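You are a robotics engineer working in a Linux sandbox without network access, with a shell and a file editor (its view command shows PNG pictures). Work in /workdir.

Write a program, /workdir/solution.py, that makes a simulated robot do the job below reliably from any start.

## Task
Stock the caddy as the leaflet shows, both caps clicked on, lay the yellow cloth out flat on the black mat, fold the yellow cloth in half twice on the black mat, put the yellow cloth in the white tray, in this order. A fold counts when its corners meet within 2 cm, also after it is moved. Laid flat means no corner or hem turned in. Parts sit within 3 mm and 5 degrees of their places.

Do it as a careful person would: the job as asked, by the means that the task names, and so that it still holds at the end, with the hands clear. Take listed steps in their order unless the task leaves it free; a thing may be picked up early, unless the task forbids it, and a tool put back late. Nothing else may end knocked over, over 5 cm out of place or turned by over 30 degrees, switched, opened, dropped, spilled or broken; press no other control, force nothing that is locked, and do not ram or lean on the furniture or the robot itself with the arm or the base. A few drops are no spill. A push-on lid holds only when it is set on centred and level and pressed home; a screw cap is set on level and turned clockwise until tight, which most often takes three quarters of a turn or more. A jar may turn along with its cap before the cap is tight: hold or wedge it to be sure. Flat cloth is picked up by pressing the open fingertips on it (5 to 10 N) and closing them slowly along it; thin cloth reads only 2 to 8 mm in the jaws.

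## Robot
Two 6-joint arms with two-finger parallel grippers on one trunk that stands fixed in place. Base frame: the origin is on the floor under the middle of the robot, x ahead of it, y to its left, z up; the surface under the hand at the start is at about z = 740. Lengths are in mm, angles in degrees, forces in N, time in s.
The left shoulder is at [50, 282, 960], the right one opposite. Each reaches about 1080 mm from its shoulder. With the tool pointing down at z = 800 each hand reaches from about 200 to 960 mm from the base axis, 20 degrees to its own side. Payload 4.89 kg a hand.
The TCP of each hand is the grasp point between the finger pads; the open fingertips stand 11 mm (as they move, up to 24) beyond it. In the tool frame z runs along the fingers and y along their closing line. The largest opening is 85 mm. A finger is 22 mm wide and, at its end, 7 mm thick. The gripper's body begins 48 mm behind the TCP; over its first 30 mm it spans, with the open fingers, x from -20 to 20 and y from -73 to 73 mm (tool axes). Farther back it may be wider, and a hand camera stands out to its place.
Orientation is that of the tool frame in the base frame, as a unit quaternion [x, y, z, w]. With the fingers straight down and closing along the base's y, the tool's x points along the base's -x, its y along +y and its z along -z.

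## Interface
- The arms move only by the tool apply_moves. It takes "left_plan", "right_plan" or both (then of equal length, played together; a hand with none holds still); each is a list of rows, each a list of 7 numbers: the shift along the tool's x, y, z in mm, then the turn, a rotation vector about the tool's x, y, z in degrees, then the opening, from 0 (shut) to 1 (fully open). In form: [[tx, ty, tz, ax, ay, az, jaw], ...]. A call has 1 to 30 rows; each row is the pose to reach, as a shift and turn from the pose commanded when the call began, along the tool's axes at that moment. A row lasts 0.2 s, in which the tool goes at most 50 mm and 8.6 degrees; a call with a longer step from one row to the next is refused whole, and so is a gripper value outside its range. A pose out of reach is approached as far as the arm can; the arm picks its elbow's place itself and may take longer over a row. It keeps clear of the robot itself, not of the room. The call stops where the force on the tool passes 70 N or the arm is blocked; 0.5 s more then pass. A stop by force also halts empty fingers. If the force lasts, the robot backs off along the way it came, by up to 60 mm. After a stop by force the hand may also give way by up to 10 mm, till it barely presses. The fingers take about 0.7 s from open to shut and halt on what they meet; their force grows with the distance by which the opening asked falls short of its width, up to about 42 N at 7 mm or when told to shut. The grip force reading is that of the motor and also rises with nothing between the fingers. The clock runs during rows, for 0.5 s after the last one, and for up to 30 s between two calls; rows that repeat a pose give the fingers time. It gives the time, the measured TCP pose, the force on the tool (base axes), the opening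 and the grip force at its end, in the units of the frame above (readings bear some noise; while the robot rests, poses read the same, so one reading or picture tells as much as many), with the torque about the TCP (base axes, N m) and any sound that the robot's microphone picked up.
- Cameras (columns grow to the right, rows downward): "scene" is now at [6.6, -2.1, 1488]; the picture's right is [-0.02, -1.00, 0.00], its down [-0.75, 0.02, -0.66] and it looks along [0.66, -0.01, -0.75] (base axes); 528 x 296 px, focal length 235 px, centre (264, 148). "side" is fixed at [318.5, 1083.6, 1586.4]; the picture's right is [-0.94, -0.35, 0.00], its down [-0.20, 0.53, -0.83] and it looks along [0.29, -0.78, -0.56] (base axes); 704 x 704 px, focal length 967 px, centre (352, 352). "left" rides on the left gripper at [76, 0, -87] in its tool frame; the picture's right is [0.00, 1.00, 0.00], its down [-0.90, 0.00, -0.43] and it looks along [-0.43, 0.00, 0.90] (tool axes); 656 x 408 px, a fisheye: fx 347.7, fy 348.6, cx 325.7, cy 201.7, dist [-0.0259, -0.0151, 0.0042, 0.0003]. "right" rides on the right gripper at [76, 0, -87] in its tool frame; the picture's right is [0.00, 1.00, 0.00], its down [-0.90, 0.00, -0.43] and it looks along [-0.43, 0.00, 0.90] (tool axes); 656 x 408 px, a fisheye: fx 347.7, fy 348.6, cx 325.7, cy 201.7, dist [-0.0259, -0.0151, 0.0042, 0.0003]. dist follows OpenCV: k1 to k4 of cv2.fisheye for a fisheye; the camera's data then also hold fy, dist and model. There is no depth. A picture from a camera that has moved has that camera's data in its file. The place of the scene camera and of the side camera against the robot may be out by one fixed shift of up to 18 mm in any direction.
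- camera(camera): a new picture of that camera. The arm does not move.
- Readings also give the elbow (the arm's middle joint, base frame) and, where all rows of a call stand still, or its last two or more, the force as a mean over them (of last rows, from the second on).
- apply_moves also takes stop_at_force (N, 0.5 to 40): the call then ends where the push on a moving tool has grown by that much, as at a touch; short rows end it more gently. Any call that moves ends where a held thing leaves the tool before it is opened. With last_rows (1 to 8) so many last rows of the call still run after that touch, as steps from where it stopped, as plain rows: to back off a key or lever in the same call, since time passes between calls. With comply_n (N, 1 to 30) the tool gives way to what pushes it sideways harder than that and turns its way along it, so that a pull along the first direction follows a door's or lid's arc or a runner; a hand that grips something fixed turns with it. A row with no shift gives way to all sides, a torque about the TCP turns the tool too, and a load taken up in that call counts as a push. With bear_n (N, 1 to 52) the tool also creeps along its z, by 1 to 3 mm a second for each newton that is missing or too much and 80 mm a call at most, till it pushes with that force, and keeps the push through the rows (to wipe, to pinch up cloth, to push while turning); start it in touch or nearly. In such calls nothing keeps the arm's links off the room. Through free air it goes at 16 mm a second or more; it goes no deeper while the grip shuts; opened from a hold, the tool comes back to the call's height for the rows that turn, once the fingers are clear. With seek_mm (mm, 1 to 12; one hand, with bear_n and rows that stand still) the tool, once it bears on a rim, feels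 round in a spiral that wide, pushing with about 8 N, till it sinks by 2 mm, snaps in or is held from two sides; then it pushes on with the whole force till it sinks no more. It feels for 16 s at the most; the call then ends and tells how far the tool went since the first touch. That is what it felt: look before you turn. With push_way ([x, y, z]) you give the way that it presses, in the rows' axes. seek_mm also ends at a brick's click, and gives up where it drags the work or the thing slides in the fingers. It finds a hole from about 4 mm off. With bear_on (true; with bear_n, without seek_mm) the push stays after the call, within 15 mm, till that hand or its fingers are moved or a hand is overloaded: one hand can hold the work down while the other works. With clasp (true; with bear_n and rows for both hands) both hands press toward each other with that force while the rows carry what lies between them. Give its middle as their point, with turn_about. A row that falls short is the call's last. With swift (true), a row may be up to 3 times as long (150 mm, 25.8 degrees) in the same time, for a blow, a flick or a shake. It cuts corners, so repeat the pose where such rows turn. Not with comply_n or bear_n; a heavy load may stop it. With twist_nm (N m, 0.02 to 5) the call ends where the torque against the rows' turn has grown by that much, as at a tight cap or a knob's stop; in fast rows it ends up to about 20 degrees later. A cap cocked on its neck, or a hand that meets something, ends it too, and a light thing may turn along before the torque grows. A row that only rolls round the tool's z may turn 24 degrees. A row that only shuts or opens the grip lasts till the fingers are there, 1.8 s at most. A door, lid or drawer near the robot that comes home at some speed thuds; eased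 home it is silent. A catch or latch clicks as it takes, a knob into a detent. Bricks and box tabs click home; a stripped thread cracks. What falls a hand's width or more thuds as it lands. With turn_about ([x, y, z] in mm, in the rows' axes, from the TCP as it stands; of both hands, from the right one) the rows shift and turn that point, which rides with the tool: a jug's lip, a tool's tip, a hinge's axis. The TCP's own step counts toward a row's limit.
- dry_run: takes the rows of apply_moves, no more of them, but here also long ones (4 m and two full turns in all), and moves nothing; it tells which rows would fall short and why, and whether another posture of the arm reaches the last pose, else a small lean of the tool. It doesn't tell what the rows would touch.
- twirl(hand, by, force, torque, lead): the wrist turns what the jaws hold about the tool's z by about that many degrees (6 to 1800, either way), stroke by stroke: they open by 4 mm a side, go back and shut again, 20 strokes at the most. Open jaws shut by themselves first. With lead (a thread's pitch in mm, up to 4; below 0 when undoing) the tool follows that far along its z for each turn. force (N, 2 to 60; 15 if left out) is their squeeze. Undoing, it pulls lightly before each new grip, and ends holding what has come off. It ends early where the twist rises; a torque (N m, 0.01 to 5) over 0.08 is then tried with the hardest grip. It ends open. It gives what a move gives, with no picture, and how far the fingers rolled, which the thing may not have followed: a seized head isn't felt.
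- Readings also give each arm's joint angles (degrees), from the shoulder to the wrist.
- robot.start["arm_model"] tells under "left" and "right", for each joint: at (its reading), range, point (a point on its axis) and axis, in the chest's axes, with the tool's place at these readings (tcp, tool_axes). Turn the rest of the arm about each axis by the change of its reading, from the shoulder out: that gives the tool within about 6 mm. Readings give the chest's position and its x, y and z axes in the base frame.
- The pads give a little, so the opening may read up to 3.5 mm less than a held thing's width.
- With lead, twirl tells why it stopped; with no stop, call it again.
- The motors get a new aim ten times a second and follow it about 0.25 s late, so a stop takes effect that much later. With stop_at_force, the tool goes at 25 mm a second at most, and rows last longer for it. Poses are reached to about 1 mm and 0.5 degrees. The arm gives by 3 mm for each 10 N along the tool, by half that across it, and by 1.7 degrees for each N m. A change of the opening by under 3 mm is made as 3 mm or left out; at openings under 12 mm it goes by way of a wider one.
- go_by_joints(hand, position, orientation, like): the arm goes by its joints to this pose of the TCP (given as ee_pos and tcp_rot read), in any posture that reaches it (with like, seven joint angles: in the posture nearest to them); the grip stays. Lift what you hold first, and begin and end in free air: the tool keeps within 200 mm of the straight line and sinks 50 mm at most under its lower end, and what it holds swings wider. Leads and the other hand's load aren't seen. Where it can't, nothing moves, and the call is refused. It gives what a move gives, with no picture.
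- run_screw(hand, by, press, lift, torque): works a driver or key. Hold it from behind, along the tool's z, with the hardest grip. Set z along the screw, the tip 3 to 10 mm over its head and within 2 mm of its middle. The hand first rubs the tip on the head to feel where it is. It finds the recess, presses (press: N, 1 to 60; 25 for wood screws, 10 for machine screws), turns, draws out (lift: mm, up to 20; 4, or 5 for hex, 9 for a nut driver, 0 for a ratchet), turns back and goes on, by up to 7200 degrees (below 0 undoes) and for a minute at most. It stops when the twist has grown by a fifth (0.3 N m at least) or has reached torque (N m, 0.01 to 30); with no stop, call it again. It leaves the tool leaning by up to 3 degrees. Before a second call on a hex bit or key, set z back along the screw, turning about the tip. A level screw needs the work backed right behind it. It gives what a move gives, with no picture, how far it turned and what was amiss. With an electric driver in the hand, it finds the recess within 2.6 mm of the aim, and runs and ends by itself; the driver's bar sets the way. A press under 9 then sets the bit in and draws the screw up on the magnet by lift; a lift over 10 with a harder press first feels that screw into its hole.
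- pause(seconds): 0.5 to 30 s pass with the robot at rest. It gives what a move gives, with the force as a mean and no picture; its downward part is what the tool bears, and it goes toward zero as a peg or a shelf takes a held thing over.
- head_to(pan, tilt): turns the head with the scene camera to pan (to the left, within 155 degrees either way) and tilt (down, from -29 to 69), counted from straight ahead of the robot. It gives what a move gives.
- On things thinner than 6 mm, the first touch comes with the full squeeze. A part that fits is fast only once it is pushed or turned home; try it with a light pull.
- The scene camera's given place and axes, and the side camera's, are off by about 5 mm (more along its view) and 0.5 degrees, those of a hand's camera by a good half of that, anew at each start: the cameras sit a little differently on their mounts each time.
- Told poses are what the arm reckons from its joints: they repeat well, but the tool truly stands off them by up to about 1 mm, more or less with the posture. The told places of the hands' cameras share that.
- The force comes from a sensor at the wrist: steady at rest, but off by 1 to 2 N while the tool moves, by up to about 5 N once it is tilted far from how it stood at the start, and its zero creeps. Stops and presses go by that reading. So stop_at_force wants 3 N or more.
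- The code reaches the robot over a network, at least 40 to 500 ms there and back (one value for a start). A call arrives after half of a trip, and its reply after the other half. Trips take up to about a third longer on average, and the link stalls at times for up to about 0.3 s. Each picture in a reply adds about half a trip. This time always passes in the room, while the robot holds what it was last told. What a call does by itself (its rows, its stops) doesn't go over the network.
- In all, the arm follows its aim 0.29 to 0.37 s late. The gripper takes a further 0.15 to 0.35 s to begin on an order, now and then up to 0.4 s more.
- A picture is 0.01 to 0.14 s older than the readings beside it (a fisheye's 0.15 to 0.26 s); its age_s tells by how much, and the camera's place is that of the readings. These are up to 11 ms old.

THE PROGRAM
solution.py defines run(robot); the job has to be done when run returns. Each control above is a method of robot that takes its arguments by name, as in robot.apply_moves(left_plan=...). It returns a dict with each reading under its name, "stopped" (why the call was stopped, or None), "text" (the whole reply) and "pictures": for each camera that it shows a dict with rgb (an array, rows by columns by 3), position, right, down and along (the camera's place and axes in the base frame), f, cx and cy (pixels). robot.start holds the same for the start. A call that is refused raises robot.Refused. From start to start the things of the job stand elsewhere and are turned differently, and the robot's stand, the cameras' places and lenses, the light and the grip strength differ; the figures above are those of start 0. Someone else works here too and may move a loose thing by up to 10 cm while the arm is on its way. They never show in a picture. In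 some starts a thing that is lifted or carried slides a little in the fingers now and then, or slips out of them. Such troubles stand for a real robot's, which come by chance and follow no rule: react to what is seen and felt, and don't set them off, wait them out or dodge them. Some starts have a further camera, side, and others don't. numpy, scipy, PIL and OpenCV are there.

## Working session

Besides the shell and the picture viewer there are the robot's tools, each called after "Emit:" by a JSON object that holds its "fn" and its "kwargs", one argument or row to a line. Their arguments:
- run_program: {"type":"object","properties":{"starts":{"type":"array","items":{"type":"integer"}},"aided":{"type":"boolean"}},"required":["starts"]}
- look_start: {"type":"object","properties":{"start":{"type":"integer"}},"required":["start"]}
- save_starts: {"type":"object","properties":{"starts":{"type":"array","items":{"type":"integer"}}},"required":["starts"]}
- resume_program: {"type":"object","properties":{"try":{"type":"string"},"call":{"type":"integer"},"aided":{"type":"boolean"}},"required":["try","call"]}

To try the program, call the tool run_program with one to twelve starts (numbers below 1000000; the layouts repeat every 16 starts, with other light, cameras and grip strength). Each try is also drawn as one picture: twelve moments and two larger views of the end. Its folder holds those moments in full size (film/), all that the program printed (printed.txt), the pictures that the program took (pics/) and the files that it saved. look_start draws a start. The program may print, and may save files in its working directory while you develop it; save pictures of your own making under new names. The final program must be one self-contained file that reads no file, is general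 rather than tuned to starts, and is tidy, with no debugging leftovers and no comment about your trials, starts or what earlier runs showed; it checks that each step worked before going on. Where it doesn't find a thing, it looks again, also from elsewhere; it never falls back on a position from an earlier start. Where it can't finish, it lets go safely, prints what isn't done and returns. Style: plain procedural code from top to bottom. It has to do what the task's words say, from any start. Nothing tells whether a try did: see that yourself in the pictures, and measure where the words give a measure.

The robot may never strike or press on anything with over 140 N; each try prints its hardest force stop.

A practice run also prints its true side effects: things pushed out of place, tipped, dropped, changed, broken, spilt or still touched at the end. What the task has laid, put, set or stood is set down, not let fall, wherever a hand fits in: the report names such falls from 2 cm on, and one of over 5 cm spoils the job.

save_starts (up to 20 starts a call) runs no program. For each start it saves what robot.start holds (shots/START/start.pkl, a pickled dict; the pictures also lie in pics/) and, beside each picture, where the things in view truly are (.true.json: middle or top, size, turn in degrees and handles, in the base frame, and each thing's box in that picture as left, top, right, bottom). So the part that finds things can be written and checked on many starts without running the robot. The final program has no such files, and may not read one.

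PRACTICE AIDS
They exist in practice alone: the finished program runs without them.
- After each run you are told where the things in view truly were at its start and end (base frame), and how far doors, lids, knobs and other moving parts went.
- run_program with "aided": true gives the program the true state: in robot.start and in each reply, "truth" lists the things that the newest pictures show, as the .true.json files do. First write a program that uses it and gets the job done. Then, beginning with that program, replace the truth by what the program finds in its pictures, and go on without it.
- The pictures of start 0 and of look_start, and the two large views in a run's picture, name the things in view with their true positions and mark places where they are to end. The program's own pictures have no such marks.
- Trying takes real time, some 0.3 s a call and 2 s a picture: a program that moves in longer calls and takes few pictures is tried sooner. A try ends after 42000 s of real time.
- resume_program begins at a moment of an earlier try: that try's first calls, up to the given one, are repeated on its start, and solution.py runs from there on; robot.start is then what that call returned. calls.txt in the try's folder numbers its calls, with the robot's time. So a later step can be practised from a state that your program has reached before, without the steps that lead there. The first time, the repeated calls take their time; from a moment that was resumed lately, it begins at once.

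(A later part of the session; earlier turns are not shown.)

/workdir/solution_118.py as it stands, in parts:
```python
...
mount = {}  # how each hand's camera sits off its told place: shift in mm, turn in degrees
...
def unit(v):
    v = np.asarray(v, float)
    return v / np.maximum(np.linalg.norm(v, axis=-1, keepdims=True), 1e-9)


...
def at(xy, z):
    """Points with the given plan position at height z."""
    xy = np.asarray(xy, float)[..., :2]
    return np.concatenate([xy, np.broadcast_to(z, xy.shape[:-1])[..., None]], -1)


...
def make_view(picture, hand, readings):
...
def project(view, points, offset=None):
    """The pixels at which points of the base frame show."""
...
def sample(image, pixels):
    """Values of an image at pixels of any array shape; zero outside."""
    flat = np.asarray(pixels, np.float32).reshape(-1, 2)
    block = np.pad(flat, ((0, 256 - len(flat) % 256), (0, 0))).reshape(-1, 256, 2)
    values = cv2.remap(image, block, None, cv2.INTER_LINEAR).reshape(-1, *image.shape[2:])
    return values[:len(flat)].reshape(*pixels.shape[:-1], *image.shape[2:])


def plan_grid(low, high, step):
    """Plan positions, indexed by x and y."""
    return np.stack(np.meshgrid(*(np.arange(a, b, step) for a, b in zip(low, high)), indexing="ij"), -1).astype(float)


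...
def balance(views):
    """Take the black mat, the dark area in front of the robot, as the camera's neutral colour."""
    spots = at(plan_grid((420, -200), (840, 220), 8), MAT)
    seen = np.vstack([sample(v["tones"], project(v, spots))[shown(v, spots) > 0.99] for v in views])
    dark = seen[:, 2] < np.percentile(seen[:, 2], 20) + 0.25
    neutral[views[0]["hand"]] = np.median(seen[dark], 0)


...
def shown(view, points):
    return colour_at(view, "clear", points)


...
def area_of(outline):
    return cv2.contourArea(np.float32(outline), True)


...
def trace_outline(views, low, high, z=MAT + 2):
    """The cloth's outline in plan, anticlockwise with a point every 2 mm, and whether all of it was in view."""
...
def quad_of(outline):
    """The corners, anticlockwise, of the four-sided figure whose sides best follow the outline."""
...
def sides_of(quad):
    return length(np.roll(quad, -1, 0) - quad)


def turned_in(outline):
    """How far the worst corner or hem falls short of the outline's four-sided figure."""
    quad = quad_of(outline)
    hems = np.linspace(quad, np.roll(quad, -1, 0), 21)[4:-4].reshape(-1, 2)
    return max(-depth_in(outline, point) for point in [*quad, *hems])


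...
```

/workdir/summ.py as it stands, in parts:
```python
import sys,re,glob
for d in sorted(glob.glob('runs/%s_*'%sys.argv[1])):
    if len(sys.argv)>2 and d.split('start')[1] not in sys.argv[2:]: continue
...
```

```bash
cd /workdir; cat src/c_vision.py
```

```text
# ---------------------------------------------------------------- pictures

def make_view(picture, hand, readings):
    view = dict(picture, hand=hand)
    view["axes"] = np.array([picture["right"], picture["down"], picture["along"]], float)
    view["smooth"] = cv2.GaussianBlur(picture["rgb"].astype(np.float32), (0, 0), 0.8)
    view["tones"] = tones(view["smooth"])
    view["relief"] = tones(view["smooth"] + 20) * np.float32([1.6, 2.0, 1.0])
    place, axes = pose(hand, readings)
    half, end = readings[hand + "_width"] / 2, tip(readings[hand + "_width"])
    clear = np.ones(picture["rgb"].shape[:2], np.float32)
    for side in (-1, 1):
        pad = [(x, half + y, end + z) for x in (-12, 12) for y in (-1, 9) for z in (1, -45)]
        link = [(x, half + y, end + z) for x in (-15, 15) for y, z in ((0, -36), (9, -22), (30, -40), (36, -62), (0, -62))]
        for corners in (pad, link):
            pixels = project(view, place + (np.array(corners) * [1, side, 1]) @ axes.T)
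            cv2.fillConvexPoly(clear, cv2.convexHull(np.round(pixels).astype(np.int32)), 0)
    clear[:3] = clear[-25:] = clear[:, :3] = clear[:, -3:] = 0
    view["clear"] = clear
    return view


def look(robot, hand):
    return make_view(robot.camera(camera=hand)["pictures"][hand], hand, now)


def look_from(robot, hand, place, yaw, pitch=0.0):
    """Put the hand's camera at this place, or as near as it reaches, and take a picture."""
    axes = down(yaw, pitch)
    place = place - axes @ CAMERA
    while overreach(hand, place, axes[:, 2]) > 0:
        place = place + 10 * at(unit(ARM_BASE[hand] - place[:2]), 0)
    go(robot, hand, place, axes, settle=2)
    return look(robot, hand)


def look_both_ways(robot, hand, spot, z):
    """Two opposite views of one spot, which between them show how the camera sits on the hand."""
    yaws = middle_yaw(hand, spot) + np.array([-85, 85])
    if lean_and_yaw(hand, *pose(hand))[3] > yaws.mean():
        yaws = yaws[::-1]
    return [look_from(robot, hand, at(spot[:2] - CAMERA[0] * toward(yaw), z), yaw) for yaw in yaws]


def project(view, points, offset=None):
    """The pixels at which points of the base frame show."""
    offset = mount[view["hand"]] if offset is None else offset
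    d = (points - np.asarray(view["position"])) @ (turn(offset[3:]) @ view["axes"]).T + offset[:3]
    r = np.maximum(np.hypot(d[..., 0], d[..., 1]), 1e-9)
    angle = np.minimum(np.arctan2(r, d[..., 2]), 1.5)
    if view.get("model") == "fisheye":
        bent = angle * np.polyval([*view["dist"][::-1], 1], angle ** 2)
    else:
        bent = np.tan(angle)
    return d[..., :2] * (bent / r)[..., None] * [view["f"], view.get("fy", view["f"])] + [view["cx"], view["cy"]]


def sample(image, pixels):
    """Values of an image at pixels of any array shape; zero outside."""
    flat = np.asarray(pixels, np.float32).reshape(-1, 2)
    block = np.pad(flat, ((0, 256 - len(flat) % 256), (0, 0))).reshape(-1, 256, 2)
    values = cv2.remap(image, block, None, cv2.INTER_LINEAR).reshape(-1, *image.shape[2:])
    return values[:len(flat)].reshape(*pixels.shape[:-1], *image.shape[2:])


def plan_grid(low, high, step):
    """Plan positions, indexed by x and y."""
    return np.stack(np.meshgrid(*(np.arange(a, b, step) for a, b in zip(low, high)), indexing="ij"), -1).astype(float)


def tones(rgb):
    """Warmth, greenness and lightness, on a log scale so that light and colour cast only add to them."""
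    r, g, b = np.moveaxis(np.log(rgb + 8), -1, 0)
    return np.stack([r - b, g - (r + b) / 2, g], -1)


def balance(views):
    """Take the black mat, the dark area in front of the robot, as the camera's neutral colour."""
    spots = at(plan_grid((420, -200), (840, 220), 8), MAT)
    seen = np.vstack([sample(v["tones"], project(v, spots))[shown(v, spots) > 0.99] for v in views])
    dark = seen[:, 2] < np.percentile(seen[:, 2], 20) + 0.25
    neutral[views[0]["hand"]] = np.median(seen[dark], 0)


COLOURS = {  # for warmth, greenness and lightness: the edges (none, full) of each colour
    "teal": ([(-0.1, -0.3)], [(0.14, 0.24)], [(-0.1, 0.3)]),
    "blue": ([(-0.06, -0.18)], [(0.2, 0.14)], []),
    "white": ([(0.42, 0.28), (-0.12, -0.03)], [(0.15, 0.09)], [(0.25, 0.5)]),
    "bristle": ([(0.42, 0.28), (-0.02, 0.07)], [(0.15, 0.09)], [(0.7, 0.45)]),
    "brown": ([(0.62, 0.76), (1.25, 1.1)], [(-0.08, 0.0), (0.22, 0.15)], []),
    "red": ([(0.3, 0.55)], [(-0.03, -0.14)], []),
    "green": ([(-0.35, -0.2), (0.4, 0.25)], [(0.07, 0.16)], []),
    "black": ([(0.35, 0.2), (-0.3, -0.15)], [(0.18, 0.1)], [(0.55, 0.35)]),
    "wood": ([(0.33, 0.45), (0.85, 0.72)], [(0.02, 0.05), (0.16, 0.12)], []),
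    "yellow": ([(0.55, 0.8)], [(0.14, 0.24)], []),
}


def colour_at(view, colour, points):
    """How much each point shows this colour, from 0 to 1."""
    if colour not in view:
        tone = view["tones"] - neutral[view["hand"]]
        share = view["clear"].copy()
        for k, limits in enumerate(COLOURS[colour]):
            for none, full in limits:
                share *= ramp(tone[..., k], none, full)
        view[colour] = share
    return sample(view[colour], project(view, points))


def shown(view, points):
    return colour_at(view, "clear", points)


def edge_pixels(view, points, tangents):
    pixels = project(view, points)
    return pixels, unit(project(view, points + 0.1 * tangents) - pixels)[..., ::-1] * [1, -1]


def edge_support(view, points, tangents):
    """How clearly the picture has edges along these points, summed over their last axis."""
    pixels, normals = edge_pixels(view, points, tangents)
    across, along = (length(sample(view["relief"], pixels + 1.3 * d) - sample(view["relief"], pixels - 1.3 * d))
                     for d in (normals, normals[..., ::-1] * [1, -1]))
    return (np.tanh(np.maximum(across - 1.5 * along, 0) / 0.2) * shown(view, points)).sum(-1)


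def nearest_edges(view, points, tangents, reach):
    """For each point of a model's edges: the strongest edge across it, the edge's normal, and whether there is one."""
    pixels, normals = edge_pixels(view, points, tangents)
    steps = np.arange(-reach - 2.25, reach + 2.3, 0.125)
    lines = [sample(view[kind], pixels[:, None] + steps[:, None] * normals[:, None]) for kind in ("relief", "smooth")]
    contrast, slope = (length(line[:, 16:] - line[:, :-16]) for line in lines)
    steps = steps[8:-8]
    peak = (contrast >= np.roll(contrast, 1, 1)) & (contrast >= np.roll(contrast, -1, 1)) & (np.abs(steps) < reach + 0.7)
    merit = contrast * peak * (1 - 0.3 * (steps / (reach + 2)) ** 2)
    # The log scale finds edges in any light but draws them toward their dark side; the plain values place them.
    close = np.abs(steps - steps[merit.argmax(1), None]) <= 1.25
    found = pixels + steps[(slope * close).argmax(1), None] * normals
    in_view = shown(view, points) > 0.5
    return found, normals, in_view & (merit.max(1) > 0.06), in_view


def fit_edges(views, edges_of, place, axes, slack, reaches=(6, 4, 2.5, 1.5), calibrate=False):
    """Move a model till its edges lie on those in the views.

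    slack: how far it may shift (mm) and turn (degrees) along and about its own axes.
    Gives the place, the axes and the share of its edges that were met. With calibrate, the camera's mount is fitted too.
    """
    hand = views[0]["hand"]
    x = np.r_[np.zeros(6), mount[hand] if calibrate else []]
    prior = np.r_[slack, [3, 3, 4, 0.3, 0.3, 0.3] if calibrate else []]

    def moved(x):
        return place + axes @ x[:3], axes @ turn(x[3:6])

    def misses(x):
        p, a = moved(x)
        offset = x[6:] if calibrate else None
        return np.concatenate([((project(view, p + points @ a.T, offset) - found) * normals).sum(1)
                               for view, points, found, normals in matches])

    for reach in reaches:
        p, a = moved(x)
        matches, count = [], 0
        for view in views:
            points, tangents = edges_of((view["position"] - p) @ a)
            found, normals, good, in_view = nearest_edges(view, p + points @ a.T, tangents @ a.T, reach)
            matches.append((view, points[good], found[good], normals[good]))
            count += in_view.sum()
        scale = reach / 3

        def costs(x):
            miss = misses(x)
            return np.r_[np.sign(miss) * np.sqrt(np.log1p((miss / scale) ** 2)), x / prior]

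        x = least_squares(costs, x, x_scale=prior, max_nfev=12).x
        if calibrate:
            mount[hand] = x[6:]
    return (*moved(x), (np.abs(misses(x)) < 0.8).sum() / max(count, 20))


def ring(centre, radius, count=40):
    out = at(toward(np.arange(count) * 360 / count), 0)
    return centre + radius * out, np.cross(UP, out)


def frame_edges(half_x, half_y, trim, count):
    """Points and tangents along the sides of a rectangle, short of its corners."""
    corners = np.array([[1, 1, 0], [-1, 1, 0], [-1, -1, 0], [1, -1, 0]]) * [half_x, half_y, 0]
    sides = []
    for a, b in zip(corners, np.roll(corners, -1, 0)):
        along = unit(b - a)
        sides.append((np.linspace(a + trim * along, b - trim * along, count), np.tile(along, (count, 1))))
    return sides


def joined(curves):
    return np.vstack([c[0] for c in curves]), np.vstack([c[1] for c in curves])


def match_plan(views, colour, z, low, high, pattern, radius, yaws, step):
    """The best place, yaw and score for a flat pattern of one colour at height z.

    pattern gives, for positions in the thing's own frame, 1 where the colour belongs, -1 where it doesn't, else 0.
    """
    grid = plan_grid(low, high, step)
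    seen = sum(shown(view, at(grid, z)) for view in views)
    image = (2 * sum(colour_at(view, colour, at(grid, z)) for view in views) - seen) / np.maximum(seen, 1)
    reach = step * np.ceil(radius / step)
    around = plan_grid((-reach, -reach), (reach + 1, reach + 1), step)
    best = None, 0.0, -1.0
    for yaw in yaws:
        kernel = pattern(around @ turn(UP * yaw)[:2, :2]).astype(np.float32)
        kernel /= np.where(kernel > 0, 2 * (kernel > 0).sum(), 2 * (kernel < 0).sum())
        score = cv2.filter2D(image, -1, kernel, borderType=cv2.BORDER_CONSTANT)
        if score.max() > best[2]:
            best = grid[np.unravel_index(score.argmax(), score.shape)], yaw, score.max()
    return best


def outside_box(xy, half_x, half_y):
    """How far positions lie outside a rectangle; negative inside."""
    return np.maximum(np.abs(xy[..., 0]) - half_x, np.abs(xy[..., 1]) - half_y)


# ---------------------------------------------------------------- the mat

MAT_HALF = (229.0, 249.5)


def mat_edges(eye):
    return joined(frame_edges(*MAT_HALF, 20, 60))


def mat_pattern(xy):
    out = outside_box(xy, *MAT_HALF)
    return np.where((out > -40) & (out < 15), -np.sign(out), 0)


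def find_mat(robot, hand):
    """Find the mat with this hand's camera and calibrate that on it. Gives its middle and axes."""
    side, views = SIDE[hand], []
    for place, yaw, pitch in (((610, 130 * side, 1150), -90 * side, 12), ((520, 0, 1150), 0, 5),
                              ((680, 0, 1150), 0, 15), ((560, -80 * side, 1150), -90 * side, 12)):
        views.append(look_from(robot, hand, place, yaw, pitch))
        if len(views) == 2:
            balance(views)
        if len(views) >= 2:
            middle, yaw, score = match_plan(views, "black", MAT, (200, -500), (1100, 500), mat_pattern, 360, range(-30, 31, 2), 5)
            if score > 0.3:
                break
    else:
        raise Stuck("the black mat was not found")
    close = look_both_ways(robot, hand, on_mat((at(middle, MAT), turn(UP * yaw)), -185, 205 * side), 980)
    # Other edges run close beside the mat's, so the fit begins from many guesses.
    slack, fits = [10, 10, 0.05, 0.05, 0.05, 3], []
    for off in plan_grid((-9, -9), (10, 10), 9).reshape(-1, 2):
        for askew in (-1.5, 0, 1.5):
            mount[hand] = np.zeros(6)
            *mat, _ = fit_edges(views, mat_edges, at(middle + off, MAT), turn(UP * (yaw + askew)), slack, (9, 6, 4, 2.5, 1.5), True)
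            *mat, met = fit_edges(views + close, mat_edges, *mat, slack, (6, 4, 2.5, 1.5), True)
            fits.append((met, mat, mount[hand]))
    met, mat, mount[hand] = max(fits, key=lambda fit: fit[0])
    trace("mat", hand, score, mat[0], heading(mat[1][:, 0]), met, mount[hand], neutral[hand])
    return mat


def on_mat(mat, x, y):
    return (mat[0] + mat[1] @ [x, y, 0])[:2]


def in_mat(mat, points):
    """Plan positions in the mat's own frame."""
    return (np.asarray(points)[..., :2] - mat[0][:2]) @ mat[1][:2, :2]


def floor_at(mat, point):
    return MAT if outside_box(in_mat(mat, point), *MAT_HALF) < 0 else TABLE
```

```bash
cd /workdir; cat t27.py; cat > audit.py <<'EOF'
"""audit.py RUN [starts]: top views of the last flat / once folded / twice folded / final state of unaided tries"""
import sys,glob,json,numpy as np,cv2,importlib.util
spec=importlib.util.spec_from_file_location('S','solution_118.py'); S=importlib.util.module_from_spec(spec); spec.loader.exec_module(S)
np.set_printoptions(precision=0,suppress=True,linewidth=200)
from scipy.spatial.transform import Rotation
def load(f):
    j=json.load(open(f)); j['rgb']=cv2.imread(f[:-4]+'png')[...,::-1].copy()
    A=np.array([j['right'],j['down'],j['along']]).T
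    T=np.array([[0,1,0],[-0.9028,0,-0.4302],[-0.4302,0,0.9028]]).T
    R=Rotation.from_matrix(A@T.T)
    rd={'right_ee_pos':np.array(j['position'])-R.as_matrix()@S.CAMERA,'right_tcp_rot':R.as_quat(),'right_width':60}
    return S.make_view(j,'right',rd)
S.mount['right']=np.zeros(6)
rows=[]
for d in sorted(glob.glob('runs/%s_*'%sys.argv[1])):
    st=d.split('start')[1]
    if sys.argv[2:] and st not in sys.argv[2:]: continue
    fs=sorted(glob.glob(d+'/pics/*_right.json'),key=lambda f:int(f.split('/')[-1].split('_')[0]))[1:]
    S.balance([load(f) for f in fs[:2]])
    G=[];last=-9
    for f in fs:
        n=int(f.split('/')[-1].split('_')[0])
        if abs(json.load(open(f))['position'][2]-1170)<3:
            if n-last>3: G.append([])
            G[-1].append((n,f)); last=n
    states=[]
    for g in G:
        V=[load(f) for _,f in g]
        o,_=S.trace_outline(V,np.array([250,-700]),np.array([1200,500]))
        if o is None: continue
        c=(o.min(0)+o.max(0))/2; gr=S.at(S.plan_grid(c-190,c+191,1.9)[:200,:200],S.MAT+2)
        w=[S.shown(v,gr)*S.unit(v['position']-gr)[...,2]**16+1e-12 for v in V]
        im=(sum(a[...,None]*S.sample(v['rgb'],S.project(v,gr)) for a,v in zip(w,V))/sum(w)[...,None]).astype(np.uint8)[::-1,::-1,::-1].copy()
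        cv2.putText(im,'%s:%d'%(st,g[0][0]),(2,12),0,0.4,(0,0,255),1)
        states.append((g[0][0],S.area_of(o)/290**2,o,im))
    print(st,' '.join('%d:%.2f'%s[:2] for s in states))
    flat=[k for k,s in enumerate(states) if s[1]>0.94 and S.turned_in(s[2])<22]
    if not flat: continue
    k=flat[-1]
    if k-1 in flat and states[k-1][1]>states[k][1]-0.01: k-=1
    half=[j for j in range(k,len(states)) if states[j][1]<0.62][:1]; q=[j for j in range(k,len(states)) if states[j][1]<0.35][:1]
    print('    flat',states[k][0],'turned_in %.1f'%S.turned_in(states[k][2]),S.sides_of(S.quad_of(states[k][2])),*[S.sides_of(S.quad_of(states[j][2])) for j in half+q])
    ims=[states[j][3] for j in [k]+half+q+[-1]]
    rows.append(np.hstack((ims+[np.zeros_like(ims[0])]*4)[:4]))
if len(rows)%2: rows.append(np.zeros_like(rows[0]))
cv2.imwrite('v/audit.png',np.vstack([np.hstack(rows[i:i+2]) for i in range(0,len(rows),2)]))
EOF
python3 audit.py 118
```

```text
import sys,re,time,glob
import dev
from dev import *
dev.trace=lambda *a: out.append('%s met %.2f mount %.0f'%(a[1][0],a[5],np.abs(a[6][:3]).max()))
for d in sorted(sum([glob.glob('runs/%s*'%a) for a in sys.argv[1:]],[])):
  d=d[5:]; out=[]
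  for hand in HANDS:
    ns=[int(l.split()[0]) for l in open('runs/%s/log.txt'%d) if re.match(r'\d+ CAM %s find_mat'%hand,l)]
    views=[view(d,n) for n in ns]; T=views[0]['T']['black mat']; mount[hand]=np.zeros(6); it=iter(views)
    dev.look_from=lambda *a: next(it)
    t=time.time(); m=find_mat(None,hand); out.append('err %.1f %.1f'%(length(m[0][:2]-T['top'][:2]),wrap(heading(m[1][:,0])-T['yaw'],90)))
  print(d[9:],*out,'%.0fs'%(time.time()-t))
1000 206:0.21 302:1.01 316:1.00 334:0.51 348:0.50 366:0.27 382:0.27 402:0.25
    flat 302 turned_in 5.9 [286. 294. 294. 293.] [297. 147. 296. 143.] [151. 151. 150. 150.]
1001 208:0.18 303:1.04 317:1.00 340:0.52 353:0.51 376:0.27 391:0.27 416:0.25
    flat 303 turned_in 5.9 [292. 297. 296. 296.] [303. 146. 299. 147.] [153. 147. 156. 152.]
1002 183:0.17 392:1.01 405:0.99 427:0.51 441:0.50 463:0.27 478:0.27 502:0.25
    flat 392 turned_in 3.7 [286. 292. 295. 293.] [295. 146. 295. 146.] [150. 151. 150. 156.]
1003 209:0.21 298:1.01 311:1.00 329:0.52 343:0.50 361:0.27 377:0.27 397:0.25
    flat 298 turned_in 3.6 [291. 293. 290. 292.] [299. 147. 296. 146.] [152. 146. 151. 154.]
1004 178:0.16 250:0.30 358:1.03 372:1.01 390:0.52 403:0.50 422:0.27 438:0.27 462:0.27
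    flat 358 turned_in 4.8 [291. 294. 298. 294.] [300. 148. 297. 145.] [153. 146. 151. 150.]
1005 182:0.24 310:1.02 324:0.99 342:0.52 356:0.51 378:0.27 393:0.26 418:0.25
    flat 310 turned_in 4.2 [294. 294. 294. 289.] [303. 148. 295. 144.] [152. 147. 149. 150.]
1006 193:0.26 316:1.03 329:1.01 351:1.04 364:1.02 387:0.53 400:0.51 422:0.27 438:0.26 462:0.25
    flat 351 turned_in 3.8 [295. 299. 296. 293.] [146. 301. 147. 303.] [147. 150. 149. 154.]
1007 179:0.18 269:1.01 283:1.00 305:0.52 319:0.50 342:0.27 358:0.27 382:0.25
    flat 269 turned_in 4.6 [289. 294. 292. 292.] [298. 147. 294. 147.] [150. 150. 148. 153.]
1008 181:0.23 271:1.03 285:1.01 303:0.51 317:0.51 335:0.27 351:0.26 375:0.25
    flat 271 turned_in 5.9 [293. 295. 294. 294.] [148. 296. 142. 303.] [153. 150. 149. 147.]
1009 182:0.33 271:1.04 285:1.02 307:0.52 321:0.51 344:0.27 359:0.27 384:0.25
    flat 271 turned_in 4.0 [292. 292. 300. 297.] [302. 146. 300. 146.] [153. 147. 153. 153.]
1010 215:0.20 303:1.03 317:1.02 335:0.53 348:0.51 370:0.27 387:0.27 411:0.27
    flat 303 turned_in 5.0 [297. 299. 294. 291.] [147. 301. 147. 304.] [147. 151. 149. 154.]
1011 184:0.21 272:1.01 287:1.00 310:0.51 324:0.50 346:0.27 362:0.27 382:0.27 408:0.26
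    flat 272 turned_in 3.2 [288. 293. 292. 293.] [298. 146. 295. 145.] [152. 147. 150. 150.]
```

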